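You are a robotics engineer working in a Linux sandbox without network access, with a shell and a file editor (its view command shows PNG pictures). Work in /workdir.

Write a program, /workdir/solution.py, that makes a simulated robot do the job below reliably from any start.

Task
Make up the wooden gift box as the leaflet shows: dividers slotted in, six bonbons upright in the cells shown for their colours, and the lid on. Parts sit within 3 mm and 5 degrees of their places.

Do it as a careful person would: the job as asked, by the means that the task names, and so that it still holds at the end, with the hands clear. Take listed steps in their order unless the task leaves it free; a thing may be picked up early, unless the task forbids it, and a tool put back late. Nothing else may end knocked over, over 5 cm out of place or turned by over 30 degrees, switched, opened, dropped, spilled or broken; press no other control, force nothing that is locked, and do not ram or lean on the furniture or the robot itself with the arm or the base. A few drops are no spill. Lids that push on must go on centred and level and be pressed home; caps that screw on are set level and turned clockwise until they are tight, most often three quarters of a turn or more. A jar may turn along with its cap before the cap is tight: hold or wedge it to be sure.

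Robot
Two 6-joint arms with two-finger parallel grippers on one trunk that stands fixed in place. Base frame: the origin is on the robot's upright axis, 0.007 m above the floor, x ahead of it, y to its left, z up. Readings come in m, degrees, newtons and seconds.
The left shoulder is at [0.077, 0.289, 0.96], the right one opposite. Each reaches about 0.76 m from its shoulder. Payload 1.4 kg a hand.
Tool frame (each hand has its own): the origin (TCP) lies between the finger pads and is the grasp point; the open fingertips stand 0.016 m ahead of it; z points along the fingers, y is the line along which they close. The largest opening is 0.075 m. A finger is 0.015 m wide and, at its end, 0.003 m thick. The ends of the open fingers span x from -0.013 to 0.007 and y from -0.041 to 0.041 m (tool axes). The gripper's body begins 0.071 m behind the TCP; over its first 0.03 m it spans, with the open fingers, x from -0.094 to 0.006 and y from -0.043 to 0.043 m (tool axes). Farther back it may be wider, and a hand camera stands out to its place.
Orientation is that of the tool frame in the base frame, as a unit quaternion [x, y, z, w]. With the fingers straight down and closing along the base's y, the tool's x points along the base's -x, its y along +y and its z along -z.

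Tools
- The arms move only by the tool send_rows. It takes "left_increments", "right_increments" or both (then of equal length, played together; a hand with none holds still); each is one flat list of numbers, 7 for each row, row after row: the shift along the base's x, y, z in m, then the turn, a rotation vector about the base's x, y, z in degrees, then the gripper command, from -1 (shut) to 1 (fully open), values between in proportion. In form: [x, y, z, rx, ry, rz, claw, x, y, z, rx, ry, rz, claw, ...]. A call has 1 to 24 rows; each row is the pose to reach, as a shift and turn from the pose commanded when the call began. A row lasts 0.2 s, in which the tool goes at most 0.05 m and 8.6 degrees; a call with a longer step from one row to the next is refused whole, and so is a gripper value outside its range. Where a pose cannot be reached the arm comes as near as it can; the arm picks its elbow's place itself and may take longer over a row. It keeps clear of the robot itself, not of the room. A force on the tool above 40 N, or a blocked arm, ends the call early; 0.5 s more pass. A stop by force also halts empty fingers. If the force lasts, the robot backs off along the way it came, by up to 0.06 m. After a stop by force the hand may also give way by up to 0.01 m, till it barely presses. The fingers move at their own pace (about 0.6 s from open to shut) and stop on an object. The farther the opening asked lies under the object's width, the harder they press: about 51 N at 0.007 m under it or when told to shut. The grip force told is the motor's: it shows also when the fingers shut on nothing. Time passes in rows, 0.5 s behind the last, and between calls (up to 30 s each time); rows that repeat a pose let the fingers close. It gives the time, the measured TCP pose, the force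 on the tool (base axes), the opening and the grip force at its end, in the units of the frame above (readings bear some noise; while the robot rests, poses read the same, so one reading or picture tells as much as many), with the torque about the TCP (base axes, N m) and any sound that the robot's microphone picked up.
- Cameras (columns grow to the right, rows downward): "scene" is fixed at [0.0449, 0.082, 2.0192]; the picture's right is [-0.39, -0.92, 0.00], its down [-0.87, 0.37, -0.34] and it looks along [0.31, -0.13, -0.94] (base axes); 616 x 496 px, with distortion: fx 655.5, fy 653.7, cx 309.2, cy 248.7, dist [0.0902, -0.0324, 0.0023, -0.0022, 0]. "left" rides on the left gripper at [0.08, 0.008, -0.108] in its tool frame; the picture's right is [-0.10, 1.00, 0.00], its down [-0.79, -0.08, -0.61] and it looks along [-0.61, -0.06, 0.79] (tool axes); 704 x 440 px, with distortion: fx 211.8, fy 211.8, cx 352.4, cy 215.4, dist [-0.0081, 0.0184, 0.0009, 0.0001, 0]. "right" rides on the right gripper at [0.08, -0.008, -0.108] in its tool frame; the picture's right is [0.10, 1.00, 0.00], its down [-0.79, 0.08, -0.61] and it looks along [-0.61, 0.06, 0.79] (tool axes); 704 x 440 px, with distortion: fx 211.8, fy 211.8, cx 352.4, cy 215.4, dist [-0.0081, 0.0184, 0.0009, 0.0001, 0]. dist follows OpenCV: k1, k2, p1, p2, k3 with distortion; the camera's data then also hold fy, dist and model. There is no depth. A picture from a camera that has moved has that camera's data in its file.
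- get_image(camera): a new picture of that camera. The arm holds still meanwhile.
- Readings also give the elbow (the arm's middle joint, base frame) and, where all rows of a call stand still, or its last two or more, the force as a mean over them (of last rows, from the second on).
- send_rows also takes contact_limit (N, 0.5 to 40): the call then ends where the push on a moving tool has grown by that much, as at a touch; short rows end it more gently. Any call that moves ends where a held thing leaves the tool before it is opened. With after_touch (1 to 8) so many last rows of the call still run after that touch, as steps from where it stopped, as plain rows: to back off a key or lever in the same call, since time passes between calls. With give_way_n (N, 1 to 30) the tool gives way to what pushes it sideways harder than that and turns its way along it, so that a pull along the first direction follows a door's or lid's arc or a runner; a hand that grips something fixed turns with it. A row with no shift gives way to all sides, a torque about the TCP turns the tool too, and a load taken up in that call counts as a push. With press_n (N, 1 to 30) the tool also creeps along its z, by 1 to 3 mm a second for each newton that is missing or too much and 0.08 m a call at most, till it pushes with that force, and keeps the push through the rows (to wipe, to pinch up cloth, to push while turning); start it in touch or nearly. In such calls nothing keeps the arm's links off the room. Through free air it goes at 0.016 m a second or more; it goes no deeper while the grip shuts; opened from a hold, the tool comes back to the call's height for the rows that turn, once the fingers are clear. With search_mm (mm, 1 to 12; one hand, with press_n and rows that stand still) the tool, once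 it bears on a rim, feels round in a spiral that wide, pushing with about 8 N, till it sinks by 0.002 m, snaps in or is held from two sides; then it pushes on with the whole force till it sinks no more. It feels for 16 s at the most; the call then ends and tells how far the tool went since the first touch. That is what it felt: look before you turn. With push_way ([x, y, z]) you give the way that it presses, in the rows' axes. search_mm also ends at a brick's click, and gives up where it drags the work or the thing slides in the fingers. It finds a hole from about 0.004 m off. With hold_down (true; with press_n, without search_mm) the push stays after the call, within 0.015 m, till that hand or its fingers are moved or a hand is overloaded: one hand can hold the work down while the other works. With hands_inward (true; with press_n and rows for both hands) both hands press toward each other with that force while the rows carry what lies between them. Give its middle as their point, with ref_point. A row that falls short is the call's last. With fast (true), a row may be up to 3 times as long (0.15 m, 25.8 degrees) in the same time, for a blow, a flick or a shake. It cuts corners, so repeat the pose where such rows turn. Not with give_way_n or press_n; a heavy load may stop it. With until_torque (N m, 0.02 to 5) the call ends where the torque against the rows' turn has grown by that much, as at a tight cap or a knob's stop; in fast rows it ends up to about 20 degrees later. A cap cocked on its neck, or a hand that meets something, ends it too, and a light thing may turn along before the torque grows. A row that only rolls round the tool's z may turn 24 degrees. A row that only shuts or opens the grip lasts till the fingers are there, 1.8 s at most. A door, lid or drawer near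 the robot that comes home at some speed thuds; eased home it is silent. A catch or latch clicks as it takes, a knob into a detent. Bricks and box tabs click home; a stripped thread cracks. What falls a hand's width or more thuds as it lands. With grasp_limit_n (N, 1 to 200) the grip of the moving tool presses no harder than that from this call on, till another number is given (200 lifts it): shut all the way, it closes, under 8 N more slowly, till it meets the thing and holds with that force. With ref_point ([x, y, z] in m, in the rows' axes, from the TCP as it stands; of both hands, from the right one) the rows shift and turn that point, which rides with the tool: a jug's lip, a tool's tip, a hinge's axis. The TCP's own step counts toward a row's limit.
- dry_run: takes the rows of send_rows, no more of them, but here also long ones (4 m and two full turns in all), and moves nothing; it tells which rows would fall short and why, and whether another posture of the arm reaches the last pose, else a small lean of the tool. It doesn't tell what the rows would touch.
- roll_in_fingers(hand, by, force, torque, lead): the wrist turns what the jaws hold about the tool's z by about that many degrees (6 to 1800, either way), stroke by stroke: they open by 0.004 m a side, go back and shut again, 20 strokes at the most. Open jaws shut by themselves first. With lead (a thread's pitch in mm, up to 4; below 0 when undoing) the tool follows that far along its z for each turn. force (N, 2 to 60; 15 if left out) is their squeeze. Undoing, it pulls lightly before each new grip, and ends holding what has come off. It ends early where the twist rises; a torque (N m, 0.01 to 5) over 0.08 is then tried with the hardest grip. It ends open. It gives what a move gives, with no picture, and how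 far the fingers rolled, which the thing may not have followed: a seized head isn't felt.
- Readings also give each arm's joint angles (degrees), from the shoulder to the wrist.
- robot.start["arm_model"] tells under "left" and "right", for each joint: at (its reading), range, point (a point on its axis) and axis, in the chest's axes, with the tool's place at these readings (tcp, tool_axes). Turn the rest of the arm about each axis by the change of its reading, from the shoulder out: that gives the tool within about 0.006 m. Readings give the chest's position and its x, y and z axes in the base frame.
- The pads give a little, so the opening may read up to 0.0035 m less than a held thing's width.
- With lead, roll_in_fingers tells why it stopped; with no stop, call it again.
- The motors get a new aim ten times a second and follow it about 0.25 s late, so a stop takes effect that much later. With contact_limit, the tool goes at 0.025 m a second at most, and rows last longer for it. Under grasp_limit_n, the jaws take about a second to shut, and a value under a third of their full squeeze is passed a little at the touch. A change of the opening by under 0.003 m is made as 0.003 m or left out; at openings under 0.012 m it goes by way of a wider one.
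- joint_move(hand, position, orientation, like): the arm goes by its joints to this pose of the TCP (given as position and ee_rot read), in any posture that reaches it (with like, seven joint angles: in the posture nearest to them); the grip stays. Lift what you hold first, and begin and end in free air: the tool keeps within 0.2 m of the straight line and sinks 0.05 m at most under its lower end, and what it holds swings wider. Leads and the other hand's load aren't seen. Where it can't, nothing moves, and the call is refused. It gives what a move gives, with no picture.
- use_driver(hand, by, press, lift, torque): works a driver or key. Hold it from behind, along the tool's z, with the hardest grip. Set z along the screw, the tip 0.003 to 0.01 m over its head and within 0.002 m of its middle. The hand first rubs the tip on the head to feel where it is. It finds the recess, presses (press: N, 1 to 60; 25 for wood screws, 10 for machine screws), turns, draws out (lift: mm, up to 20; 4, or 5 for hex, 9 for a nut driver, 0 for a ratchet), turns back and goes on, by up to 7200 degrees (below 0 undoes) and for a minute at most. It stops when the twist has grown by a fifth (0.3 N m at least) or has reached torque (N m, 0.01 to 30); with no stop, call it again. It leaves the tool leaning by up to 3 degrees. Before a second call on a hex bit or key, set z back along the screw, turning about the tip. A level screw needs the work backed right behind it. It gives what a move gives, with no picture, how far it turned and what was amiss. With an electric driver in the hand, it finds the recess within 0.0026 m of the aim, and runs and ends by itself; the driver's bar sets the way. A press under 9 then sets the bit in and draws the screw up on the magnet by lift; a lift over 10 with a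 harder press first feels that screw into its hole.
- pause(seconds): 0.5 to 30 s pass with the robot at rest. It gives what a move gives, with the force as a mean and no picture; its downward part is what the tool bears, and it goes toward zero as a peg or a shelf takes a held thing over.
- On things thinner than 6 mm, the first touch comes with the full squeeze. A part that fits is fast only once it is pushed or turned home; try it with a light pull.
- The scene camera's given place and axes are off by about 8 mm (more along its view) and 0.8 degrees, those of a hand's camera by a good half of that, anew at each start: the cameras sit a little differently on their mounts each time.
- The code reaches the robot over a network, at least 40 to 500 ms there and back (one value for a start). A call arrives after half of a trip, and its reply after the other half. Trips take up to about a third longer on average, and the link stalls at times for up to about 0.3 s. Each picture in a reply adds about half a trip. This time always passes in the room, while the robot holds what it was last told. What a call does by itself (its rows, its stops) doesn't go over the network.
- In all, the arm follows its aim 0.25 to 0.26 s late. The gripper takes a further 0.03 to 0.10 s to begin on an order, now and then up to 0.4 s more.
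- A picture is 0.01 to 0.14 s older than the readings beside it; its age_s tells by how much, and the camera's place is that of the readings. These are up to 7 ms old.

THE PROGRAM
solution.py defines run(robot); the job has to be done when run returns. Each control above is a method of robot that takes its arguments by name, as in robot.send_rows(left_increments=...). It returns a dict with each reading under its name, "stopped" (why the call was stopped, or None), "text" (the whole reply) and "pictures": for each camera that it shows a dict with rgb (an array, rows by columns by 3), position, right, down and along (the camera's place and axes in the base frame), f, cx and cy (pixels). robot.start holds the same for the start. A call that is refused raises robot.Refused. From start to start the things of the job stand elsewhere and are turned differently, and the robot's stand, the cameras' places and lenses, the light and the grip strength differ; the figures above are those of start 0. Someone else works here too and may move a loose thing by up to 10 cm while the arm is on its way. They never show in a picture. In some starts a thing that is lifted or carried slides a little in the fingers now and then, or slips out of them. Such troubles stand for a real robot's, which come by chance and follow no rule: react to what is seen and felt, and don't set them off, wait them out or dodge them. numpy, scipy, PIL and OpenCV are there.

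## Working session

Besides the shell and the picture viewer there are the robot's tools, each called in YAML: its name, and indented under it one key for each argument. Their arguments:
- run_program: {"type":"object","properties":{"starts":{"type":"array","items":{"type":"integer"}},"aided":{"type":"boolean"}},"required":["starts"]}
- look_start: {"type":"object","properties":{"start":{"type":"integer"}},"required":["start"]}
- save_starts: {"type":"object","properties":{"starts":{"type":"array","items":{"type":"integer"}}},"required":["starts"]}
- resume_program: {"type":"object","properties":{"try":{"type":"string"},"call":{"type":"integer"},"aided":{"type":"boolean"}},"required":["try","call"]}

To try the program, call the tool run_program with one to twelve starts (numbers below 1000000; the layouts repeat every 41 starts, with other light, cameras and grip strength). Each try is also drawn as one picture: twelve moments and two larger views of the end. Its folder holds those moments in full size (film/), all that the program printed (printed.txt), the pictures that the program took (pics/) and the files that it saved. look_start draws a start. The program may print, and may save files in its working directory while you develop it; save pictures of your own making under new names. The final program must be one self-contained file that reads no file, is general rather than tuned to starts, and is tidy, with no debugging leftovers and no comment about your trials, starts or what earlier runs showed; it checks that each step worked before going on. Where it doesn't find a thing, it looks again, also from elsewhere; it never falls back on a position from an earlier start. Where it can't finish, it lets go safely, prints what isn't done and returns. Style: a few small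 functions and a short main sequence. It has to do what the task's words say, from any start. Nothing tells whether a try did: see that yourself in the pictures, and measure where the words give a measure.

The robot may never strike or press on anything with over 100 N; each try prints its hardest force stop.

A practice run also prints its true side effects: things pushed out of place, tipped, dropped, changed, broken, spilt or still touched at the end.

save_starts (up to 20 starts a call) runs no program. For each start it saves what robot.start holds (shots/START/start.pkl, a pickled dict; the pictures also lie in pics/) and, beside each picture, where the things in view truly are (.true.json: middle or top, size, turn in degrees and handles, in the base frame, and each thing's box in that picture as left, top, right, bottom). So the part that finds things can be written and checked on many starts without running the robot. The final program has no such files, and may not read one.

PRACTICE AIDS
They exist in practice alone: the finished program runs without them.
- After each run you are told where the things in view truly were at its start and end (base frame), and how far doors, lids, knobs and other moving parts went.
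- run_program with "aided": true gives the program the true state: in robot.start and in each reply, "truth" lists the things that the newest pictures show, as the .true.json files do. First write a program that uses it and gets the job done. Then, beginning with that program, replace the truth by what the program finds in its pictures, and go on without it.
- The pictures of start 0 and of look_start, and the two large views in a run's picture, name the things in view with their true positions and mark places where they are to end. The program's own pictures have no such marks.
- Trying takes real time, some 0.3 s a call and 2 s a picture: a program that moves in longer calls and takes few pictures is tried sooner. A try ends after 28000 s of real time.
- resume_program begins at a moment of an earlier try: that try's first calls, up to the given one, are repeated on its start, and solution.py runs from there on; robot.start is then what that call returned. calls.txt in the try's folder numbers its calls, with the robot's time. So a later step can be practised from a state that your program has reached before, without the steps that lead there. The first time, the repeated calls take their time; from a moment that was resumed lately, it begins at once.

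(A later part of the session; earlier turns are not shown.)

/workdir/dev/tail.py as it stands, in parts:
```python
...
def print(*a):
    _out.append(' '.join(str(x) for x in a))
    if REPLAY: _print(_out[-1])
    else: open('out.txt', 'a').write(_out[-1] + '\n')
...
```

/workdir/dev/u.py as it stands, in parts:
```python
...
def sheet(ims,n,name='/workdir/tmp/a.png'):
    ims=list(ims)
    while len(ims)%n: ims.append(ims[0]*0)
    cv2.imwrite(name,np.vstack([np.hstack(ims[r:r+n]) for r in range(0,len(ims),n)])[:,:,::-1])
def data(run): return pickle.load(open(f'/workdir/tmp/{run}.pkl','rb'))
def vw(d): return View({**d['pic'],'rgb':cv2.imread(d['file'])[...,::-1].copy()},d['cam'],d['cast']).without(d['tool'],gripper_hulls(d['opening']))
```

```bash
cd /workdir && cat src/f_bench.py src/h_main.py dev/tail.py dev/mk.sh dev/b dev/s
```

```text
# ------------------------------------------------------------------------------ the work place

# Where the left hand looks over the table from (x, y, z, yaw, tilt); the right one mirrors them.
LOOKOUTS = [(320, 300, 930, -30, 5), (400, 200, 890, 25, 15), (440, 60, 890, -15, 20),
            (320, 40, 920, -45, 5), (290, 130, 920, 5, 0)]
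PARKED = (300, 420, 930, 0, 5)
RESTING = (20, 20, 3, 0.7, 0.7, 10)


class Bench:
    """The hands, and what is known of the table and the things on it."""

    def __init__(self, robot, parts):
        self.hands = [Hand(robot, "left", 1), Hand(robot, "right", -1)]
        self.robot, self.parts, self.table = robot, parts, 740.0
        self.top = self.bare = None     # maps of the table's top, and of where nothing stands on it
        self.box = Thing("box", BOX, [hold for y in (-46.9, 46.9)
                                      for hold in holds((0, y, RIM - 12), 0, 7, 20, range(0, 46, 5))])
        self.rack = Thing("rack", None)
        for divider, slot in zip(parts, RACK_SLOTS):
            divider.place(slot, self.rack)
        self.shape_rack()

    def shape_rack(self):
        self.rack.shape = rack_shape([(p.shape, p.offset) for p in self.parts if p.home is self.rack])

    def go(self, hand, target):
        """Take the hand to the target above everything on the table, with the other one aside."""
        for other in self.hands:
            if other is not hand and norm((other.tool - station(other, PARKED))[:3, 3]) > 40:
                other.travel(station(other, PARKED), self.table + 110)
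        hand.travel(target, self.table + (90 if hand.held is self.box else 76))

    def find(self, view, thing):
        """Note where the view shows the thing; tells whether it does."""
        if thing.home:
            if self.find(view, thing.home) and thing.home is self.rack:
                frame, _ = fit(view, thing.shape, thing.pose, (2, 0.3, 0.1, 6, 0.1, 0.3))
                thing.offset = thing.offset @ shift(x=(inv(thing.pose) @ frame)[0, 3])
            return not thing.home.lost
        guesses = [] if thing.lost else [levelled(thing.pose)]
        frame, quality = best_match(view, thing.shape, guesses, RESTING)
        if quality < 0.8:
            guesses += sweep(view, thing.shape, self.table, self.top)
            frame, quality = best_match(view, thing.shape, guesses, RESTING)
        expected = quality > 0 and not thing.lost and norm((frame - thing.pose)[:3, 3]) < 25
        thing.lost = quality < (0.6 if expected else 0.8)
        if not thing.lost:
            turned = heading(inv(frame) @ thing.pose)
            symmetry = 1 if thing.round else 360 if thing is self.rack else 180
            thing.place(frame @ turn(z=symmetry * round(turned / symmetry)))
        return not thing.lost

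    def inside(self, view, thing, frame):
        """The view of a thing at this pose in the box, less what stands before it."""
        eye, spot = view.eye(self.box.pose), (inv(self.box.pose) @ frame)[:3, 3]
        walls = [] if thing.shape is LID else list(BOX.blocks[:4])
        hulls = []
        if thing.round:
            walls += [moved(part.seat, part.shape.blocks[0]) for part in self.parts[:3] if part.done]
            hulls += [moved(part.offset, part.shape.points) for part in self.parts if part.round
                      and part.home and norm(eye - part.offset[:3, 3]) < norm(eye - spot) - 10]
        for wall in walls:
            axis, middle = np.ptp(wall, axis=0).argmin(), wall.mean(0)
            if ((eye - middle) * np.sign(middle - spot))[axis] > -4:
                hulls.append(grid(*wall.T))
        return view.without(self.box.pose, hulls)


def station(hand, values):
    return hand_pose(*np.multiply(values, [1, hand.side, 1, hand.side, 1]))


def calibrate(bench, sightings):
    """Find the joints' errors that make all views agree, with things level and on one table."""
    hands, things, readings, seen = map(np.array, zip(*sightings))
    flat = np.array([not thing.round for thing in things])

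    def places(errors):
        frames = readings @ seen
        for hand, own in zip(bench.hands, errors.reshape(2, 6)):
            mine = hands == hand
            frames[mine] = skewing(hand.side, readings, own)[mine] @ frames[mine]
        return frames

    def disagreement(errors):
        frames = places(errors)
        apart = [frames[things == thing, :3, 3] - np.median(frames[things == thing, :3, 3], 0)
                 for thing in dict.fromkeys(things)]
        return np.r_[np.vstack(apart).ravel() / 2.5, np.degrees(frames[flat, :2, 2]).ravel() / 0.7,
                     (frames[flat, 2, 3] - np.median(frames[flat, 2, 3])) / 2,
                     errors / np.tile([1, 1.5, 1.5, 3, 3, 3], 2)]

    errors = least_squares(disagreement, np.zeros(12), loss="soft_l1").x
    for hand, own in zip(bench.hands, errors.reshape(2, 6)):
        hand.errors = own
    frames = places(errors)
    bench.table = np.median(frames[flat, 2, 3])
    for thing in dict.fromkeys(things):
        own = frames[things == thing]
        thing.place(levelled(min(own, key=lambda frame: norm(own - frame, axis=(1, 2)).sum())))


def map_table(bench, views):
    """Note where the views show the table's top to be bare, and how far it extends."""
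    bench.bare = np.any([sample(view.colour("table"), view.pixels(np.eye(4), patches(bench.table))) > 0.3
                         for view in views], 0)
    outlines, _ = cv2.findContours(np.uint8(bench.bare), cv2.RETR_EXTERNAL, cv2.CHAIN_APPROX_SIMPLE)
    bench.top = cv2.fillConvexPoly(np.zeros(bench.bare.shape, np.uint8),
                                   cv2.convexHull(max(outlines, key=cv2.contourArea)), 1)


def survey(bench):
    """Look over the table with both hands: find the things, the bare top and the arms' errors."""
    shots, sightings = [], []
    for hand in bench.hands:
        for lookout in LOOKOUTS:
            bench.go(hand, station(hand, lookout))
            shots.append((hand, hand.look().picture, hand.reading))
        pictures = [picture for owner, picture, _ in shots if owner is hand]
        hand.mount, hand.cast = find_mount(pictures, hand.mount, hand.opening), table_tone(pictures)
    map_table(bench, [Hand.view(*shot) for shot in shots])
    for hand, picture, reading in shots:
        view = hand.view(picture, reading)
        for thing in [bench.box, bench.rack] + [part for part in bench.parts if not part.home]:
            freedom = (20, 20, 12, 0.1, 0.1, 0.1) if thing.round else (20, 20, 12, 4, 4, 10)
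            guesses = sweep(view, thing.shape, bench.table, bench.top)
            frame, quality = best_match(view, thing.shape, guesses, freedom)
            if quality > (0.85 if thing.round else 0.75):
                sightings.append((hand, thing, reading, hand.mount @ inv(view.camera) @ frame))
    if not any(sighting[1] is bench.box for sighting in sightings):
        raise Trouble("the box is nowhere to be seen")
    calibrate(bench, sightings)
    map_table(bench, [Hand.view(*shot) for shot in shots])


def locate(bench, thing):
    """If the thing is not where it was last seen, look for it from one lookout after another."""
    thing = thing.home or thing
    for hand in sorted(bench.hands, key=lambda hand: norm((hand.tool - thing.pose)[:3, 3])):
        for lookout in LOOKOUTS[::-1]:
            if thing.lost and not hand.held:
                bench.go(hand, station(hand, lookout))
                bench.find(hand.look(), thing)
    if thing.lost:
        raise Impossible(f"the {thing.name} is nowhere to be seen")

# --------------------------------------------------------------------------------------- job

def leaflet():
    """The parts in the order and at the places that the leaflet shows."""
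    tilts = range(10, 41, 5)
    parts = [Thing("long divider", divider_shape(LONG, (-CELL_X / 2, CELL_X / 2)),
                   holds((0, 0, 8.5), 0, 3, 18, range(-10, 41, 5)), shift(z=FLOOR), insert_long)]
    grips = [hold for tilt in range(0, 41, 5) for hold in holds((11 + tilt / 7, 0, 8.5), 0, 3, 20, [tilt])]
    parts += [Thing("short divider", divider_shape(SHORT), grips, shift(x, 0, FLOOR) @ turn(z=90), insert_short)
              for x in (-CELL_X / 2, CELL_X / 2)]
    for y, row in ((CELL_Y, ("green", "brown", "pink")), (-CELL_Y, ("orange", "white", "purple"))):
        parts += [Thing(colour + " bonbon", Dome(colour), holds((0, 0, 10), 0, 28.4, 18, tilts),
                        shift(x, y, FLOOR), insert_bonbon)
                  for x, colour in zip((CELL_X, 0, -CELL_X), row)]
    grips = holds((0, 0, 16), 0, 13.2, 20, tilts) + holds((0, 0, 16), 90, 47.2, 20, range(10, 46, 5), cost=1)
    return parts + [Thing("lid", LID, grips, shift(z=RIM - PLUG), insert_lid)]


def run(robot):
    bench = Bench(robot, leaflet())
    try:
        persist(survey, bench)
        make_room(bench)
        for part in bench.parts:
            install(bench, part)
    except Impossible as reason:
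        print(f"Stopping, as {reason}. Not in place:", ", ".join(p.name for p in bench.parts if not p.done))
    stand_clear(bench)


# ---- development only
import pickle as _pk, traceback as _tb, time as _time
np.set_printoptions(precision=1, suppress=True, linewidth=200)
REPLAY = False; _print = print; _out = []
def print(*a):
    _out.append(' '.join(str(x) for x in a))
    if REPLAY: _print(_out[-1])
    else: open('out.txt', 'a').write(_out[-1] + '\n')
class _Rec:
    def __init__(s, r): s.r = r; s.start = r.start; s.Refused = r.Refused; s.log = []; s.n = 0; s.truth = {}; s.t = 0
    def _do(s, name, kw):
        o = getattr(s.r, name)(**kw); s.n += 1
        c = dict(o)
        if c.get('pictures'): c['pictures'] = {k: {a: b for a, b in p.items() if a != 'rgb'} for k, p in c['pictures'].items()}
        s.log.append((name, kw, c)); s.t = o.get('t', s.t)
        if name == 'get_image': s.truth = o.get('truth', [])
        else:
            s.last = o; t = o['text']
            if o['stopped'] or 'reach' in t or 'sound' in t or 'heard' in t or 'thud' in t or 'click' in t: print('   #%d TEXT' % s.n, [l for l in t.split('\n') if not l.startswith(('left_', 'right_', 'chest', 't:'))])
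        return o
    def send_rows(s, **kw): return s._do('send_rows', kw)
    def get_image(s, **kw): return s._do('get_image', kw)
    def pause(s, **kw): return s._do('pause', kw)
_run = run
def run(robot):
    global REC
    REC = _Rec(robot); t0 = _time.process_time()
    try: _run(REC)
    except Exception: print(_tb.format_exc())
    print('END calls', REC.n, 'pics', sum(l[0] == 'get_image' for l in REC.log), 't', REC.t, 'cpu %.0f' % (_time.process_time() - t0))
    _print('\n'.join(l[-160:] for l in _out if l[:1] != ' ')[-120:])
    if not REPLAY: _pk.dump((robot.start, REC.log), open('log.pkl', 'wb'))
def _tp(t): return pose(np.array(t['centre']) * 1e3) @ turn(z=t['yaw'])
def _true(name, near):
    c = [t for t in REC.truth if name in t['name'] and (name != 'box' or t['name'] == 'wooden gift box')]
    return min(c, key=lambda t: norm(_tp(t)[:3, 3] - near[:3, 3])) if c else None
def _wrap(name, before=None, after=None):
    if name not in globals(): return
    f = globals()[name]
    def g(*a, **k):
        if before: before(*a, **k)
        r = f(*a, **k)
        if after: after(r, *a, **k)
        return r
    globals()[name] = g
_Q = {}
def _inbox(bench, thing, frame, seat=None):
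    b, p = _true('box', bench.box.pose), _true(thing.name, frame)
    if not (b and p): return ''
    B = _tp(b) @ shift(z=-20); B = B @ turn(z=180 * round(heading(inv(B) @ bench.box.pose) / 180))
    h = 12.5 if thing.round else 14 if thing.name == 'lid' else 9
    return 'T%s %s' % (moved(inv(B @ (_Q['seat'] if seat is None else seat)), [_tp(p)[:3, 3]])[0] - [0, 0, h], p['tilt'])
def _obs(r, bench, hand, goal, *a, **k):
    f = hand.tool @ hand.grasp
    q = lambda t: '%.2f' % max([x[1] for x in _Q.get(id(t.shape), [(0, 0)])])
    F = np.array(REC.last[hand.name + '_wrist_force']).round().astype(int)
    if hand.held and goal is bench.box:
        print('  #%d' % REC.n, offsets_of(inv(goal.pose @ _Q['seat']) @ f), _inbox(bench, hand.held, f), 'q', q(goal), q(hand.held), 'slid', offsets_of(inv(hand.hold.spot) @ hand.hold.tool @ hand.grasp @ hand.hold.spot)[[0, 2, 4]], 'F%d' % F[2], 'w%.1f' % hand.opening)
    else: print('  #%d' % REC.n, goal.name, offsets_of(inv(goal.pose @ _Q['facing']) @ f), 'q', q(goal), 'F', F, 'z %.1f' % (goal.pose[2, 3] - bench.table))
def _pick(bench, thing, plan):
    _Q.update(facing=plan.facing, hold=plan.hold.tool, seat=plan.way if thing.seat is None else thing.seat @ plan.way)
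    print(' PICK #%d' % REC.n, thing.name, plan.hand.name, 'at', thing.pose[:3, 3], 'tilt %.0f yaw %.0f' % (180 - lean(plan.hold.tool), heading(thing.pose @ plan.facing @ plan.hold.tool)), 'to yaw %.0f' % heading(bench.box.pose @ _Q['seat'] @ plan.hold.tool))
def _fit(r, view, shape, *a, **k):
    if _Q.get('view') is not view.picture:
        for key in [key for key in _Q if isinstance(key, int)]: del _Q[key]
    _Q['view'] = view.picture; _Q.setdefault(id(shape), []).append(r)
    if REPLAY and (not KEEP or view.picture['n'] in KEEP): FITS.setdefault(view.picture['n'], [view]).append((shape, *r))
FITS = {}; KEEP = set()
_wrap('observe', after=_obs); _wrap('pick', before=_pick); _wrap('fit', after=_fit)
_wrap('best_place', after=lambda r, b, *a: print(' PLACE', offsets_of(b.box.pose), '->', None if r is None else offsets_of(r)))
_wrap('survey', after=lambda r, b, *a: print(' SURVEY #%d table %.1f' % (REC.n, b.table), [h.errors for h in b.hands], 'missing', [p.name for p in b.parts if p.lost]))
def _bp(plan, hands, thing, seat): _Q.update(seat=plan.way if thing.seat is None else thing.seat @ plan.way)
_wrap('best_plan', after=_bp); _wrap('back_off', before=lambda *a: print(' BACK #%d' % REC.n))
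def _seat(r, b, p):
    S = p.seat @ p.plan.way; f, q = max(_Q.get(id(p.shape), [(p.pose, 0)]), key=lambda x: x[1])
    print(' SEAT #%d' % REC.n, p.name, '%.1f' % r, offsets_of(inv(b.box.pose @ S) @ f)[:2 if p.round else 6], _inbox(b, p, p.pose, S), '%.2f' % q)
_wrap('misfit', after=_seat)
_wrap('square_up', after=lambda r, b, h: print(' SQUARED #%d' % REC.n, offsets_of(h.hold.tool @ h.grasp)))
cd /workdir; cat src/*.py $1 dev/tail.py > solution.py; python3 -c "import solution"
#!/bin/sh
# brief report of a batch
for d in /workdir/runs/$1_start*; do r=${d##*/}; echo "== $r $(tail -1 $d/out.txt)"; /workdir/dev/o $r | grep -v '^ #[0-9]* [^T]\|PICK\|SQUARED\|^END\|the force on the tool' | sed 's/"[a-z]* joints allow[^"]*"//; s/ bonbon//; s/ divider//; s/Trying again: the/!/; s/ SEAT #//; s/\[array.*missing/missing/; s/ 0.0 0.0 / /g' | cut -c1-110 | tr '\n' ';'; echo; done
#!/bin/sh
/workdir/dev/o $1 | awk -v a=$2 -v b=$3 '{ if (match($0,/#[0-9]+/)) n=substr($0,RSTART+1,RLENGTH-1)+0; if (n>=a && n<=b) print }' | grep -v TEXT | cut -c1-125
```

```bash
cd /workdir && cat src/g_steps.py
```

```text
# ---------------------------------------------------------------------------------- handling

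ROUGHLY = (2.5, 2.5, 3, 3, 3, 3)
CLOSELY = (1.5, 1.3, 1.5, 2, 2, 1.5)
EXACTLY = (0.9, 0.9, 1.8, 2, 1.5, 0.8)


def check_grasp(hand, view):
    """See that the thing is still in the fingers, and note if it has slid in them."""
    if not hand.is_gripping():
        raise Trouble(f"the {hand.held.name} is not in the hand")
    shape, before = hand.held.shape, hand.tool @ hand.grasp
    with suppress(Trouble):
        freedom = (0.15, 0.2, 1, 0.5, 2, 0.5) * np.array([1, 1, 1, *[0.01 if hand.held.round else 1] * 3])
        frame, quality = fit(view, shape, before, freedom, pivot=hand.hold.spot)
        points, pixels, _ = view.project(shape, frame)
        if quality > 0.55 and norm(view.pixels(before, points) - pixels, axis=1).max() > 1:
            hand.grasp = inv(hand.tool) @ frame


def observe(bench, hand, goal):
    """Look at the goal, and at what the hand holds."""
    whole = view = hand.look()
    before, frame = goal.pose, hand.tool @ hand.grasp
    if hand.held:
        view = view.without(frame, hand.held.shape.hulls(view.eye(frame)))
    if not bench.find(view, goal) or norm(offsets_of(inv(before) @ goal.pose)) > 25:
        raise Trouble(f"the {goal.name} is not where it was")
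    if hand.held:
        check_grasp(hand, bench.inside(whole, hand.held, frame))
    return view


def steer(bench, hand, goal, offset, tolerance):
    """Bring what the hand holds, or is about to hold, to this offset from the goal."""
    for lenience in (1, 1, 1.2, 1.4, 1.7, 2, 2):
        hand.settle(goal.pose @ offset @ inv(hand.grasp))
        observe(bench, hand, goal)
        error = offsets_of(inv(goal.pose @ offset) @ hand.tool @ hand.grasp)
        if (abs(error) / tolerance).max() < lenience:
            return
        if error[2] > 5.5:
            break
    raise Trouble(f"the hand does not come into line with the {goal.name}")


def lead(bench, hand, *offsets, step=5, sway=0):
    """Take the held part through these offsets from the box."""
    hand.glide(*[bench.box.pose @ offset @ inv(hand.grasp) for offset in offsets], step=step, sway=sway)


def sink(bench, hand, *offsets, **manner):
    """Lead the held part down through these offsets, and see that nothing has held it up."""
    lead(bench, hand, *offsets, **manner)
    observe(bench, hand, bench.box)
    height = (inv(bench.box.pose) @ hand.tool @ hand.grasp)[2, 3]
    if height > max(offsets[-1][2, 3] + 4, hand.held.seat[2, 3] + 2.5):
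        raise Trouble(f"the {hand.held.name} is caught")


def pick(bench, thing, plan):
    """Take hold of the thing as planned and lift it a little."""
    hand, hold, boxed = plan.hand, plan.hold, thing.home is bench.box
    hand.hold, hand.grasp = hold, inv(hold.tool)
    above = shift(z=36 if boxed else 24) @ plan.facing @ hold.tool
    hand.grip(hold.width + (2 if boxed and thing.round else 16))
    bench.go(hand, thing.pose @ above)
    observe(bench, hand, thing)
    hand.glide(thing.pose @ above)
    steer(bench, hand, thing, shift(z=14 * boxed) @ plan.facing, EXACTLY if boxed else CLOSELY)
    if boxed:
        hand.glide(thing.pose @ plan.facing @ hold.tool, step=3)
        observe(bench, hand, thing)
    hand.close_on(thing)
    if not hand.is_gripping():
        hand.grip(hand.opening + 3)
        raise Trouble(f"the fingers have missed the {thing.name}")
    error = offsets_of(inv(hand.tool @ hand.grasp @ hold.spot) @ thing.pose @ plan.facing @ hold.spot)
    hand.grasp = hand.grasp @ hold.spot @ displaced(error * [1, 0, 1, 0, 1, 0]) @ inv(hold.spot)
    hand.held, hand.taken_at = thing, hand.tool
    thing.place(thing.pose)
    bench.shape_rack()
    hand.glide(shift(z=16) @ hand.tool, step=6)


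def let_go(hand, gap):
    """Open the fingers by this much and draw them up."""
    for _ in range(3):
        if hand.opening < hand.hold.width + 0.7:
            hand.grip(hand.opening + gap, 5 if hand.held.round else 200)
    hand.held = None
    hand.glide(shift(z=45) @ hand.tool)


def slanted(seat, corner, inward, height, rise=0):
    """A pose over the seat in which one corner hangs lower than the next ones, by this rise."""
    sides = np.sign([*corner, 0])
    x, y = (np.degrees(rise / 2 / reach) if reach else 0 for reach in corner)
    return seat @ pose(height * UP - inward * sides) @ turn(-y, x, about=(*corner, 0))


def square_up(bench, hand):
    """Stand the held divider on top of the rack, which straightens it, and see how it is held."""
    rack, shape, spot = bench.rack, hand.held.shape, hand.hold.spot
    locate(bench, rack)
    stand = max((shift(-26, 0, RACK_TOP) @ turn(z=angle) @ shift(x=-spot[0, 3]) for angle in (90, -90)),
                key=lambda stand: slack(hand.side, rack.pose @ stand @ hand.hold.tool))
    hand.grasp = inv(hand.hold.tool)
    bench.go(hand, rack.pose @ shift(z=25) @ stand @ hand.hold.tool)
    steer(bench, hand, rack, shift(z=20) @ stand, ROUGHLY)
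    hand.glide(rack.pose @ stand @ hand.hold.tool, step=4)
    hand.press(16)
    observe(bench, hand, rack)
    frame = levelled(inv(rack.pose) @ hand.tool @ inv(hand.hold.tool))
    frame = rack.pose @ shift(z=RACK_TOP - frame[2, 3]) @ frame
    view, slips = hand.look(), np.arange(-15, 15, 0.5)
    wood = sample(view.colour("slat"), view.pixels(frame, grid(slips + shape.blocks[0, 0, 0], [0], [0])))
    frame = frame @ shift(x=slips[np.cumsum(wood).argmin()])
    hand.grasp = inv(hand.tool) @ fit(view, shape, frame, (2, 0.3, 0.1, 0.5, 0.1, 0.5), (3, 2, 1.5))[0]


def insert_long(bench, hand, seat):
    """Dip one end into its groove and draw it to the groove's back, so that the other end fits."""
    at = partial(slanted, shift(z=RIM - FLOOR) @ seat, (-LONG, 0))
    steer(bench, hand, bench.box, at(1.4, 3, 10), EXACTLY)
    sink(bench, hand, at(1.4, -5.5, 10), at(-1.5, -7, 10), step=1, sway=1)
    sink(bench, hand, at(-2.5, -15, 10), step=0.7, sway=1.2)
    sink(bench, hand, at(0, -17), shift(z=-2.5) @ seat, step=2.5)
    let_go(hand, 14)


def insert_short(bench, hand, seat):
    """Slip the divider between the walls end first, then set its notch over the long one's."""
    at = partial(slanted, shift(z=RIM - FLOOR) @ seat, (-SHORT, 0))
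    steer(bench, hand, bench.box, at(5, 5, 12), ROUGHLY)
    sink(bench, hand, at(5, -6, 12), at(-2, -6, 12), at(-4, -8), step=3)
    steer(bench, hand, bench.box, shift(z=SLAT + 4) @ seat, (2, 0.9, 2.5, 2, 2, 1))
    sink(bench, hand, shift(z=10) @ seat, step=1.2, sway=1.2)
    sink(bench, hand, shift(z=-2.5) @ seat, step=3)
    let_go(hand, 14)


def leaning(seat):
    """A bonbon's seat, leaning off the wall at its side so that the fingers have room to open."""
    wall = np.sign(round(seat[:2, 3] @ seat[:2, 1]))
    return seat @ shift(y=0.4 * wall) @ turn(x=4 * wall)


def insert_bonbon(bench, hand, seat):
    """Lower the bonbon into the middle of its cell."""
    bonbon, seat = hand.held, leaning(seat)
    steer(bench, hand, bench.box, shift(z=22) @ seat, (2.5, 1.3, 3, 3, 3, 3))
    steer(bench, hand, bench.box, shift(z=4) @ seat, (0.6, 0.8, 2, 3, 3, 3))
    lead(bench, hand, shift(z=0.5) @ seat, step=2)
    low = hand.tool
    let_go(hand, 2.5)
    if not bench.find(hand.look(), bench.box):
        hand.glide(low)
        hand.close_on(bonbon)
        hand.held = bonbon
        raise Trouble("the box has come up with the fingers")


def insert_lid(bench, hand, seat):
    """Dip one corner of the lid's plug into the box, draw it into the corner, and press it home."""
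    at = partial(slanted, shift(z=PLUG) @ seat, (-64, -43))
    steer(bench, hand, bench.box, at(3.5, 4, 9), CLOSELY)
    lead(bench, hand, at(3.5, -4, 9), at(-2, -4.5, 9), at(-4, -6.5), step=2.5)
    hand.press(20)
    let_go(hand, 16)


# ------------------------------------------------------------------------------------- steps

def best_place(bench):
    """The free place for the box from which the remaining parts are put in most easily."""
    box, spots = bench.box, patches(bench.table)

    def cells(frames, points):
        return (moved(frames, points) - spots[0, 0])[..., 1::-1] / PATCH

    under_box = (abs(moved(inv(box.pose), spots)[..., :2]) < (82, 60)).all(-1)
    bench.bare |= under_box & (bench.top > 0)
    free = np.uint8(bench.bare | (cv2.dilate(bench.top, np.ones((5, 5))) > bench.top))
    for thing in [bench.rack] + [part for part in bench.parts if not part.home]:
        cv2.fillConvexPoly(free, cv2.convexHull(np.int32(cells(thing.pose, thing.shape.points).round())), 0)
    room = PATCH * cv2.distanceTransform(free, cv2.DIST_L2, 5)
    middles = spots[::2, ::2][room[::2, ::2] > 55]
    places = np.concatenate([pose(middles) @ turn(z=angle) for angle in range(0, 360, 15)])
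    gaps = sample(room, cells(places, dots(ring(72, 50, 0)))).min(1)
    places, gaps = np.concatenate([[box.pose], places[gaps > 14]]), np.r_[99, gaps[gaps > 14]]
    costs = sum(least_costs(bench.hands, part, places @ part.seat) * (0.3 if part.round else 1)
                for part in bench.parts if not part.done)
    costs += np.maximum(35 - gaps, 0) / 4 + norm(places[:, :2, 3] - box.pose[:2, 3], axis=1) / 200
    carrying = least_costs(bench.hands, box, places)[1:]
    costs[1:] += np.where(carrying < 100, 3 + carrying / 10, np.inf)
    return places[costs.argmin()] if costs.argmin() else None


def move_box(bench, place):
    """Carry the box by one of its walls to this place."""
    box = bench.box
    locate(bench, box)
    plan = best_plan(bench.hands, box, place)
    hand = plan.hand
    if not hand.held:
        pick(bench, box, plan)
        hand.grasp = hand.grasp @ inv(plan.facing)
        hand.hold = plan.hold._replace(spot=plan.facing @ plan.hold.spot, tool=plan.facing @ plan.hold.tool)
    place = place @ best_plan(bench.hands, box, place).way
    bench.go(hand, shift(z=14) @ place @ inv(hand.grasp))
    check_grasp(hand, hand.look())
    hand.glide(shift(z=-1) @ place @ inv(hand.grasp), step=3)
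    box.place(place)
    let_go(hand, 14)
    observe(bench, hand, box)


def make_room(bench):
    """Set the box where the hands can fill it, unless it stands well enough."""
    for thing in [bench.box] + bench.parts:
        locate(bench, thing)
    place = best_place(bench)
    if place is not None:
        persist(move_box, bench, place)


def look_into(bench, hand, cell):
    """Look at a place in the box from as nearly straight above as the arm allows."""
    tilts, yaws = grid(range(0, 41, 5), range(0, 360, 15)).T
    tools = np.array([cell @ turn(z=yaw) @ turn(y=-tilt) for tilt, yaw in zip(tilts, yaws)])
    tools = tools @ DOWN @ shift(-50, 0, -72)
    off_picture = (inv(tools) @ bench.box.pose)[:, 0, 3]
    bench.go(hand, tools[np.argmin(strain(hand, tools) + tilts / 10 + off_picture / 60)])
    return observe(bench, hand, bench.box)


def misfit(bench, part):
    """How far a part that has been put in is seen to be from its seat, in mm or degrees."""
    hand, box = part.plan.hand, bench.box
    seat = part.seat @ part.plan.way
    if part.round:
        locate(bench, box)
        view, freedom = look_into(bench, hand, box.pose @ seat), (3, 3, 0.1, 0.01, 0.01, 0.01)
    else:
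        bench.go(hand, box.pose @ shift(z=45 if part.shape is LID else 85) @ seat @ part.plan.hold.tool)
        view, freedom = (hand.look(), (3, 3, 3, 2, 2, 2)) if part.shape is LID else (
            observe(bench, hand, box), (0.5, 0.5, 1, 0.1, 1, 1))
    guess = box.pose @ seat
    frame, _ = best_match(bench.inside(view, part, guess), part.shape, [guess], freedom)
    if frame is None:
        part.place(guess)
        part.lost = True
        return np.inf
    x, y, z, *angles = offsets_of(inv(guess) @ frame)
    if part.round:      # if it has to be taken again, then from the sides where there is room
        seat = seat @ turn(z=90 * (abs(y) > abs(x)))
        x, y = (inv(box.pose @ seat) @ frame)[:2, 3]
        part.place(box.pose @ leaning(seat) @ shift(x, np.clip(y, -0.7, 0.7)), box)
        return np.hypot(x, y)
    part.place(*([frame] if part.shape is LID else [guess @ shift(z=max(z, 0)), box]))
    return max(z, norm(angles[:2]) if part.shape is LID else norm(angles) / 2)


def put_in(bench, part):
    """Fetch the part, unless a hand holds it already, set it into its seat and check it there."""
    locate(bench, bench.box)
    locate(bench, part)
    if least_costs(bench.hands, part, [bench.box.pose @ part.seat]) >= 100:
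        make_room(bench)
    plan = best_plan(bench.hands, part, bench.box.pose @ part.seat)
    hand, seat = plan.hand, part.seat @ plan.way
    if not hand.held:
        pick(bench, part, plan)
    elif part in bench.parts[:3]:
        square_up(bench, hand)
    bench.go(hand, bench.box.pose @ shift(z=RIM + 14 - seat[2, 3]) @ seat @ inv(hand.grasp))
    observe(bench, hand, bench.box)
    part.insert(bench, hand, seat)
    part.plan = plan


def back_off(bench):
    """Lift the hands clear of everything, and note if one has lost what it held."""
    for hand in bench.hands:
        with suppress(Trouble):
            if hand.tool[2, 3] < bench.table + 75:
                hand.glide(shift(z=bench.table + 80 - hand.tool[2, 3]) @ hand.tool, step=6)
        if hand.held:
            hand.close_on(hand.held)
            if not hand.is_gripping():
                hand.held.lost, hand.held = True, None


def persist(step, bench, *arguments):
    """Do the step, backing off and trying again when it goes wrong."""
    for _ in range(8):
        try:
            return step(bench, *arguments)
        except (Trouble, bench.robot.Refused) as trouble:
            print("Trying again:", trouble)
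            back_off(bench)
    raise Impossible("a step went wrong too often")


def install(bench, part):
    """Put the part in, and take it up again for as long as it is not seen to sit well."""
    for allowed in (2.4, 2.5, 2.6, 2.8, 3.0):
        persist(put_in, bench, part)
        part.done = persist(misfit, bench, part) < allowed
        if part.done:
            return
    raise Impossible(f"the {part.name} will not sit in its place")


def stand_clear(bench):
    """Set down what a hand may still hold where it came from, and take both hands away."""
    back_off(bench)
    for hand in bench.hands:
        with suppress(Trouble, bench.robot.Refused):
            if hand.held:
                bench.go(hand, shift(z=10) @ hand.taken_at)
                hand.press(5)
                let_go(hand, 10)
            hand.travel(station(hand, PARKED), bench.table + 110)
```

```bash
cd /workdir && dev/b 019; cat dev/o dev/rp.py dev/u.py dev/ed.py
```

```text
== 019_start11 END calls 53 pics 18 t 125.4 cpu 12
 SURVEY #22 table 723.2 missing []; PLACE [669.2 -39.1 724.5 6.8] -> [650.0 -160.0 723.2 135.0]; PLACE [651.6 -159.1 727.2 0.2 -0.2 -44.7] -> [640.0 -140.0 723.2 0.0];Stopping, as no hand can take the long to its place.0 Not in place: long divider, short divider, short divider; BACK #50;
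== 019_start16 END calls 94 pics 33 t 240.2 cpu 20
 SURVEY #21 table 721.3 missing []; PLACE [307.2 149.8 722.0 42.5] -> None;! long is not where it was; BACK #28;! long is not where it was; BACK #37;! long is not where it was; BACK #46;! long is not where it was; BACK #55;! long is not where it was; BACK #64;! long is not where it was; BACK #73;! long is not where it was; BACK #82;! long is not where it was; BACK #91;Stopping, as a step went wrong too often.0 Not in place: long, short divider, short divider, green, brown bonb; BACK #92;
== 019_start25 END calls 368 pics 131 t 763.4 cpu 25
 SURVEY #22 table 740.2 missing []; PLACE [552.5 1.8 739.2 -7.1] -> [480.0 0.0 740.2 -60.0];! long is caught; BACK #66;! box is not where it was; BACK #88;123 long 0.1 [-0.2 -0.4 -0.6 -0.1 0.2 -0.0] T[0.0 0.0 0.] 0 0.95;149 short 0.5 [17.2 -1.1 -12.6 -0.0 -0.6 0.2] T[0.3 0.3 0.0] 0 0.93;175 short 0.2 [-0.1 0.0 -0.3 0.0 0.1 -0.3] T[-0.4 0.2 0.0] 0 1.00;200 green 1.6 [1.5 0.7] T[1.3 1.3 -0.5] 0 0.77; #227 TEXT ["right hand out of reach, approached as far as the arm can: row 4 (row 4: the arm can't take that ;228 brown 1.6 [-0.8 1.3] T[-0.8 0.6 -0.5] 0 0.69;253 pink 1.6 [0.9 -1.3] T[0.2 -0.9 -0.5] 0 0.96;282 orange 1.7 [1.2 1.2] T[0.4 1.6 -0.5] 0 0.65;306 white 1.3 [1.1 -0.7] T[0.8 -0.6 -0.5] 0 0.88;! hand does not come into line with the purple; BACK #313;343 purple 2.2 [3.1 -4.6] T[1.5 -0.6 -0.5] 0 0.65;366 lid 0.4 [0.4 -0.0 0.4 -0.3 -0.2 0.2] T[0.8 -0.5 0.5] 0 0.92; BACK #366;
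== 019_start3 END calls 107 pics 34 t 246.7 cpu 17
 SURVEY #22 table 747.4 missing []; PLACE [629.3 -8.2 748.5 121.9] -> [460.0 0.0 747.4 30.0];! long is caught; BACK #64;! rack is not where it was; BACK #69; #72 TEXT [, 'heard: thud'];! box is not where it was; BACK #85;Stopping, as the box is nowhere to be seen.0 Not in place: long, short divider, short divider, green, brown bo; BACK #98;
== 019_start36 END calls 265 pics 87 t 638.9 cpu 17
 SURVEY #22 table 752.1 missing []; PLACE [423.1 37.9 752.8 87.7] -> None;50 long 0.2 [-0.1 -0.4 -0.4 -0.1 0.3 -0.1] T[-1.0 -0.1 0.0] 0 0.76;75 short 0.1 [13.7 -0.7 -16.8 -0.1 0.2 0.2] T[0.9 0.2 0.0] 0 0.88;99 short 0.3 [0.2 0.5 0.3 -0.1 -0.2 -0.4] T[0.4 0.9 0.0] 0 0.95;128 green 2.0 [1.7 -1.2] T[1.2 -0.2 -0.5] 0 0.92;151 brown 1.3 [1.2 0.3] T[1.5 -0.3 -0.5] 0 0.83; PLACE [420.3 44.5 754.0 1.1 0.1 88.6] -> [420.0 150.0 752.1 30.0];! pink is not where it was; BACK #174;205 pink inf [0.0 0.] T[-2.2 1.8 -0.5] 0 0.00; BACK #218; BACK #224;! pink is not where it was; BACK #228; BACK #233; BACK #239;! pink is not where it was; BACK #243;! hand does not come into line with the pink; BACK #254;! pink is not where it was; BACK #261;Stopping, as a step went wrong too often.0 Not in place: pink, orange bonbon, white bonbon, purple bonbon, lid; BACK #262;
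== 019_start7 END calls 71 pics 29 t 167.7 cpu 16
 SURVEY #22 table 731.3 missing []; PLACE [538.1 70.0 731.0 32.9] -> None;48 long inf [0.1 -1.6 0.2 -0.0 0.2 2.0] T[0.0 -0.0 0.] 0 0.42;Stopping, as the long is nowhere to be seen.0 Not in place: long divider, short divider, short divider, green,; BACK #69;
#!/bin/sh
grep -v '^    [^#]\|^  File\|^$\|^Traceback' /workdir/runs/*$1/out.txt | sed 's/  */ /g; s/\[ /[/g; s/\. /.0 /g; s/ \]/]/g'
"""replay: python3 dev/rp.py RUN [own] [n n n ...] -> sheet of the fits in those calls"""
import sys,glob,pickle,json,os,cv2,numpy as np
def load(run,own=True,quiet=True):
    d=glob.glob(f'/workdir/runs/*{run}')[0];G={}
    src=open(d+'/solution.py').read() if own else ''.join(open(f).read() for f in sorted(glob.glob('/workdir/src/*.py'))+['/workdir/dev/tail.py'])
    exec(compile(src,'sol','exec'),G);G['REPLAY']=True
    if quiet: G['_print']=lambda *a:0
    start,log=pickle.load(open(d+'/log.pkl','rb'));files=[f for f in sorted(glob.glob(d+'/pics/*.png'),key=lambda f:int(os.path.basename(f).split('_')[0])) if '/000_' not in f]
    idx={i+1:f for i,f in zip([i for i,l in enumerate(log) if l[0]=='get_image'],files)}
    class R:
        Refused=RuntimeError;n=0;stop=1e9
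        def do(s,name,kw):
            if s.n>=min(len(log),s.stop) or log[s.n][0]!=name: raise SystemExit
            o=dict(log[s.n][2]);s.n+=1
            if name=='get_image': o['pictures']={k:{**p,'n':s.n,'rgb':cv2.imread(idx[s.n])[...,::-1].copy()} for k,p in o['pictures'].items()}
            return o
        def send_rows(s,**kw): return s.do('send_rows',kw)
        def get_image(s,**kw): return s.do('get_image',kw)
        def pause(s,**kw): return s.do('pause',kw)
    r=R();r.start=start;r.log=log;r.idx=idx;return G,r
class Keep(dict):
    def setdefault(s,k,v): return dict.setdefault(s,k,v) if k in s.keep else v
def play(G,r,stop=1e9,keep=None):
    if keep is not None: G['FITS']=Keep();G['FITS'].keep={min([m for m in r.idx if m>=n] or [max(r.idx)]) for n in keep}
    r.stop=stop
    try: G['run'](r)
    except SystemExit: pass
def show(G,r,ns,k=2,box=(182,20,522,270),cols=2):
    ims=[]
    for n in ns:
        n=min([m for m in r.idx if m>=n] or [max(r.idx)])
        im=cv2.resize(cv2.imread(r.idx[n]),None,fx=k,fy=k,interpolation=cv2.INTER_CUBIC);txt=str(n)
        if n in G['FITS'] and not os.environ.get('RAW'):
            v,*F=G['FITS'][n];best={}
            for s,T,q in F:
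                if q>best.get(id(s),(0,0,-1))[2]: best[id(s)]=(s,T,q)
            for (s,T,q),col in zip(best.values(),[(0,255,0),(255,0,255),(255,255,0),(0,255,255)]*9):
                txt+=' %.2f'%q
                try:
                    for u in v.project(s,T)[1]: cv2.circle(im,tuple(int(round(a)) for a in (u+.5)*k-.5),int(k>=3),col,-1)
                except Exception: pass
        im=im[int(box[1]*k):int(box[3]*k),int(box[0]*k):int(box[2]*k)].copy();cv2.putText(im,txt,(3,16),0,.55,(0,255,255),2);ims.append(im)
    while len(ims)%cols: ims.append(ims[0]*0)
    cv2.imwrite('/workdir/tmp/a.png',np.vstack([np.hstack(ims[i:i+cols]) for i in range(0,len(ims),cols)]))
if __name__=='__main__':
    G,r=load(sys.argv[1],not os.environ.get('NEW'),not os.environ.get('NEW'));ns=[int(a) for a in sys.argv[2:]]
    if not os.environ.get('RAW'): play(G,r,max(ns)+4 if ns else 1e9,ns)
    if ns: show(G,r,ns,*eval(os.environ.get('V','()')))
import sys,glob,pickle,json,os,time
exec(''.join(open(f).read() for f in sorted(glob.glob('/workdir/src/*.py'))))
np.set_printoptions(precision=1,suppress=True,linewidth=200)
def tpose(t): return shift(t['centre'][0]*1e3,t['centre'][1]*1e3,t['foot_top_z'][0]*1e3)@turn(z=t['yaw'])
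def draw(v,items,k=2,crop=None,text=''):
    im=cv2.resize(v.picture['rgb'],None,fx=k,fy=k,interpolation=cv2.INTER_CUBIC);al=[]
    for shape,T,col in items:
        if T is None: continue
        try: uv=v.project(shape,T)[1]
        except Trouble: uv=v.pixels(T,shape.outline(v.eye(T))[0])
        al.append(uv)
        for u in uv: cv2.circle(im,tuple(int(round(a)) for a in (u+.5)*k-.5),int(k>=2),col,-1)
    if crop:
        c=((al[0].min(0)+al[0].max(0))/2*k).astype(int) if al else np.array([352,150])*k;w,h=crop
        x0=int(np.clip(c[0]-w//2,0,im.shape[1]-w));y0=int(np.clip(c[1]-h//2,0,im.shape[0]-h));im=im[y0:y0+h,x0:x0+w]
    im=np.ascontiguousarray(im);cv2.putText(im,str(text),(3,16),0,.55,(255,255,0),2)
    return im
def sheet(ims,n,name='/workdir/tmp/a.png'):
    ims=list(ims)
    while len(ims)%n: ims.append(ims[0]*0)
    cv2.imwrite(name,np.vstack([np.hstack(ims[r:r+n]) for r in range(0,len(ims),n)])[:,:,::-1])
def data(run): return pickle.load(open(f'/workdir/tmp/{run}.pkl','rb'))
def vw(d): return View({**d['pic'],'rgb':cv2.imread(d['file'])[...,::-1].copy()},d['cam'],d['cast']).without(d['tool'],gripper_hulls(d['opening']))
def sub(f,*pairs):
    p='/workdir/'+(f if '/' in f else 'src/'+[x for x in __import__('os').listdir('/workdir/src') if x.startswith(f+'_')][0]);s=open(p).read()
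    for a,b in zip(pairs[::2],pairs[1::2]):
        if isinstance(a,tuple):
            i=s.index(a[0]);j=s.index(a[1],i+1) if a[1] else len(s);s=s[:i]+b+s[j:]
        else:
            assert a in s,a
            s=s.replace(a,b)
    open(p,'w').write(s)
```

```bash
cd /workdir && dev/s 019_start16 20 47; python3 dev/rp.py 019_start16 25 28 34 37
```

```text
 SURVEY #21 table 721.3 [array([0.7, 1.9, 0.3, 2.5, -0.4, 0.7]), array([1.4, -0.0 , 2.3, -1.1, -0.9, -1.5])] missing []
 PLACE [307.2 149.8 722.0 0.0 0.0 42.5] -> None
 PICK #21 long divider left at [213.3 349.2 733.6] tilt 5 yaw 16 to yaw 43
 #25 long divider [8.0 -1.4 22.1 -0.5 -0.9 -0.1] q 0.61 F [0 0 0] z 14.8
Trying again: the long divider is not where it was
 BACK #28
 PICK #31 long divider left at [211.4 346.9 733.4] tilt 5 yaw 16 to yaw 43
 #34 long divider [6.7 -4.4 21.5 0.3 -0.4 0.0] q 0.73 F [-1 0 0] z 15.0
Trying again: the long divider is not where it was
 BACK #37
 PICK #40 long divider left at [210.9 347.1 733.8] tilt 5 yaw 16 to yaw 43
 #43 long divider [6.1 -3.2 22.1 0.3 -0.5 0.2] q 0.68 F [0 -1 2] z 15.2
Trying again: the long divider is not where it was
 BACK #46
```

View /workdir/tmp/a.png

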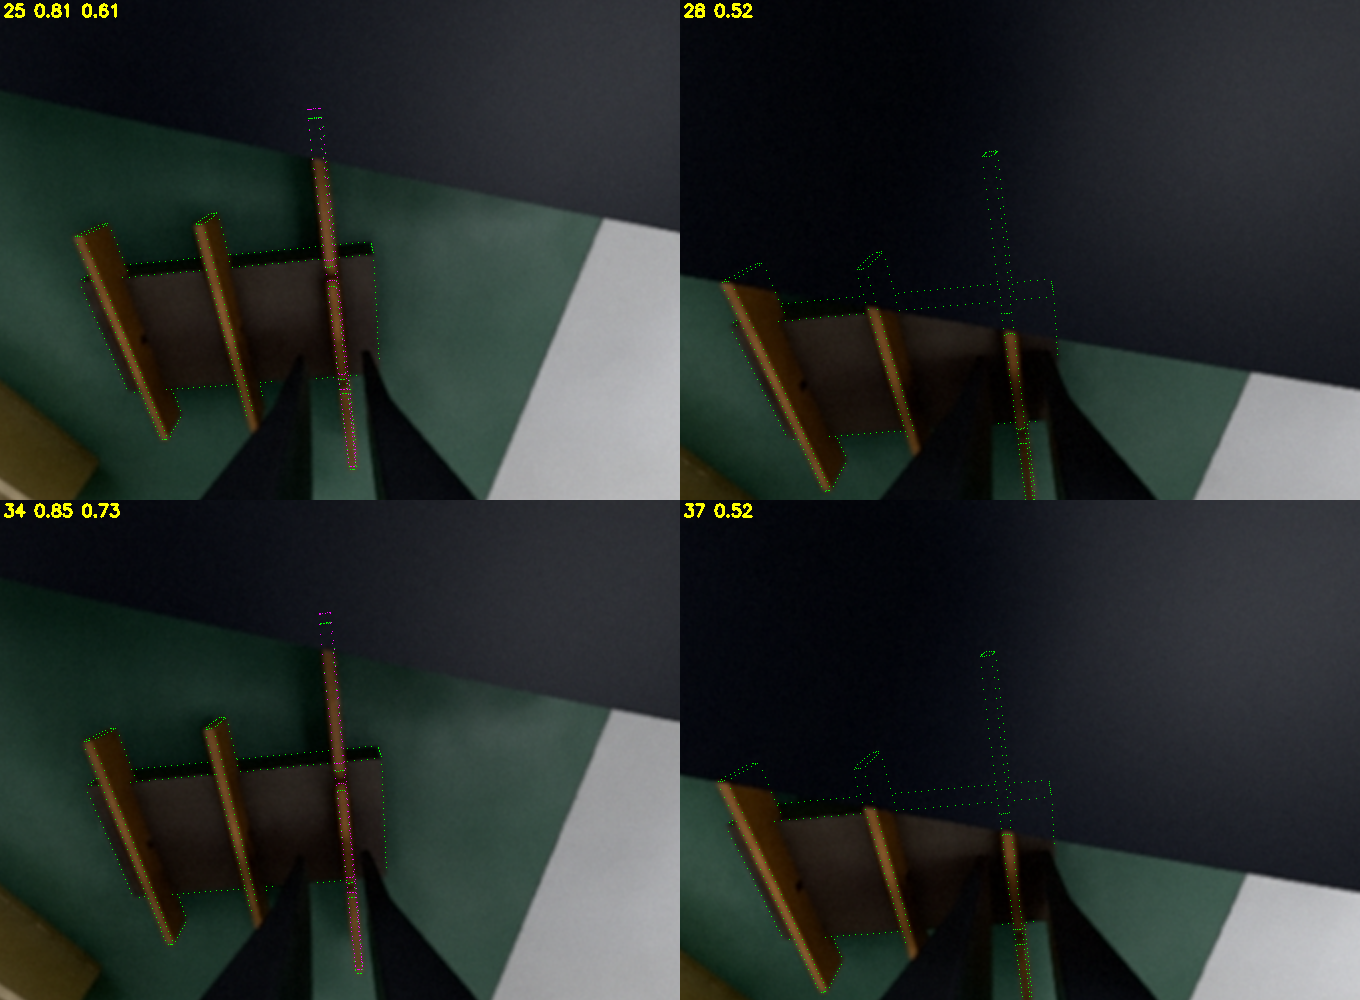

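```bash
cd /workdir && python3 dev/t29.py 019_start16 019_start7 019_start25 019_start3 019_start36 019_start11 2>&1 | tail -3; cat dev/t29.py; cat > dev/t40.py <<'E'
from u import *
D=data('019_start16')
print(type(D), list(D)[:3] if isinstance(D,dict) else D[0].keys())
E
cd dev; python3 t40.py
```

```text
"""collect (picture, camera, cast, tool, opening, box pose, held, truth) for runs"""
import rp,sys,pickle,numpy as np
for run in sys.argv[1:]:
    G,r=rp.load(run);D={};H=G['Hand'];look=H.look;B=G['Bench'];find=B.find
    def l(h):
        v=look(h);n=v.picture['n'];D[n]=dict(file=r.idx[n],pic={k:x for k,x in v.picture.items() if k!='rgb'},cam=v.camera,cast=v.cast,tool=h.tool,opening=h.opening,hand=h.name,held=h.held and h.held.name,grasp=h.grasp,spot=h.hold and h.hold.spot,truth=r.log[n-1][2].get('truth'),found={},before={});return v
    def f(b,v,t):
        D[v.picture['n']]['before'][t.name]=t.pose;D[v.picture['n']]['table']=b.table
        D[v.picture['n']]['in']={p.name:p.offset for p in b.parts if p.home is b.box}
        ok=find(b,v,t)
        if ok: D[v.picture['n']]['found'][t.name]=t.pose
        return ok
    H.look=l;B.find=f;rp.play(G,r,1e9,());pickle.dump(D,open(f'/workdir/tmp/{run}.pkl','wb'))
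<class 'dict'> [2, 4, 6]
```

```bash
cd /workdir/dev && cat > t40.py <<'E'
from u import *
D=data('019_start16')
def ray(d,u,v):
    p=d['pic'];x=cv2.undistortPoints(np.float32([[[u,v]]]),np.array([[p['f'],0,p['cx']],[0,p['f'],p['cy']],[0,0,1]]),np.array(p['dist']))[0,0]
    return d['cam'][:3,:3]@[*x,1]
for n,pts in ((25,[(0,90),(600,217)]),(28,[(0,275),(570,372)])):
    d=D[n];print(n,d['cam'][:3,3],np.array(d['pic']['position'])*1e3)
    for u,v in pts:
        r=ray(d,182+u/2,20+v/2);print('  ',r/abs(r[2])*100)
ims=[cv2.resize(vw(D[n]).picture['rgb'],None,fx=.8,fy=.8) for n in (25,28)]
sheet([np.uint8(np.clip(i*2.5,0,255)) for i in ims],2)
E
python3 t40.py
```

```text
25 [140.4 338.5 895.6] [154.7 337.6 894. ]
   [   8.8  -66.1 -100. ]
   [   8.    58.7 -100. ]
28 [133.9 336.9 875.1] [149.1 336.2 872.8]
   [  45.1  -74.7 -100. ]
   [  44.    70.9 -100. ]
```

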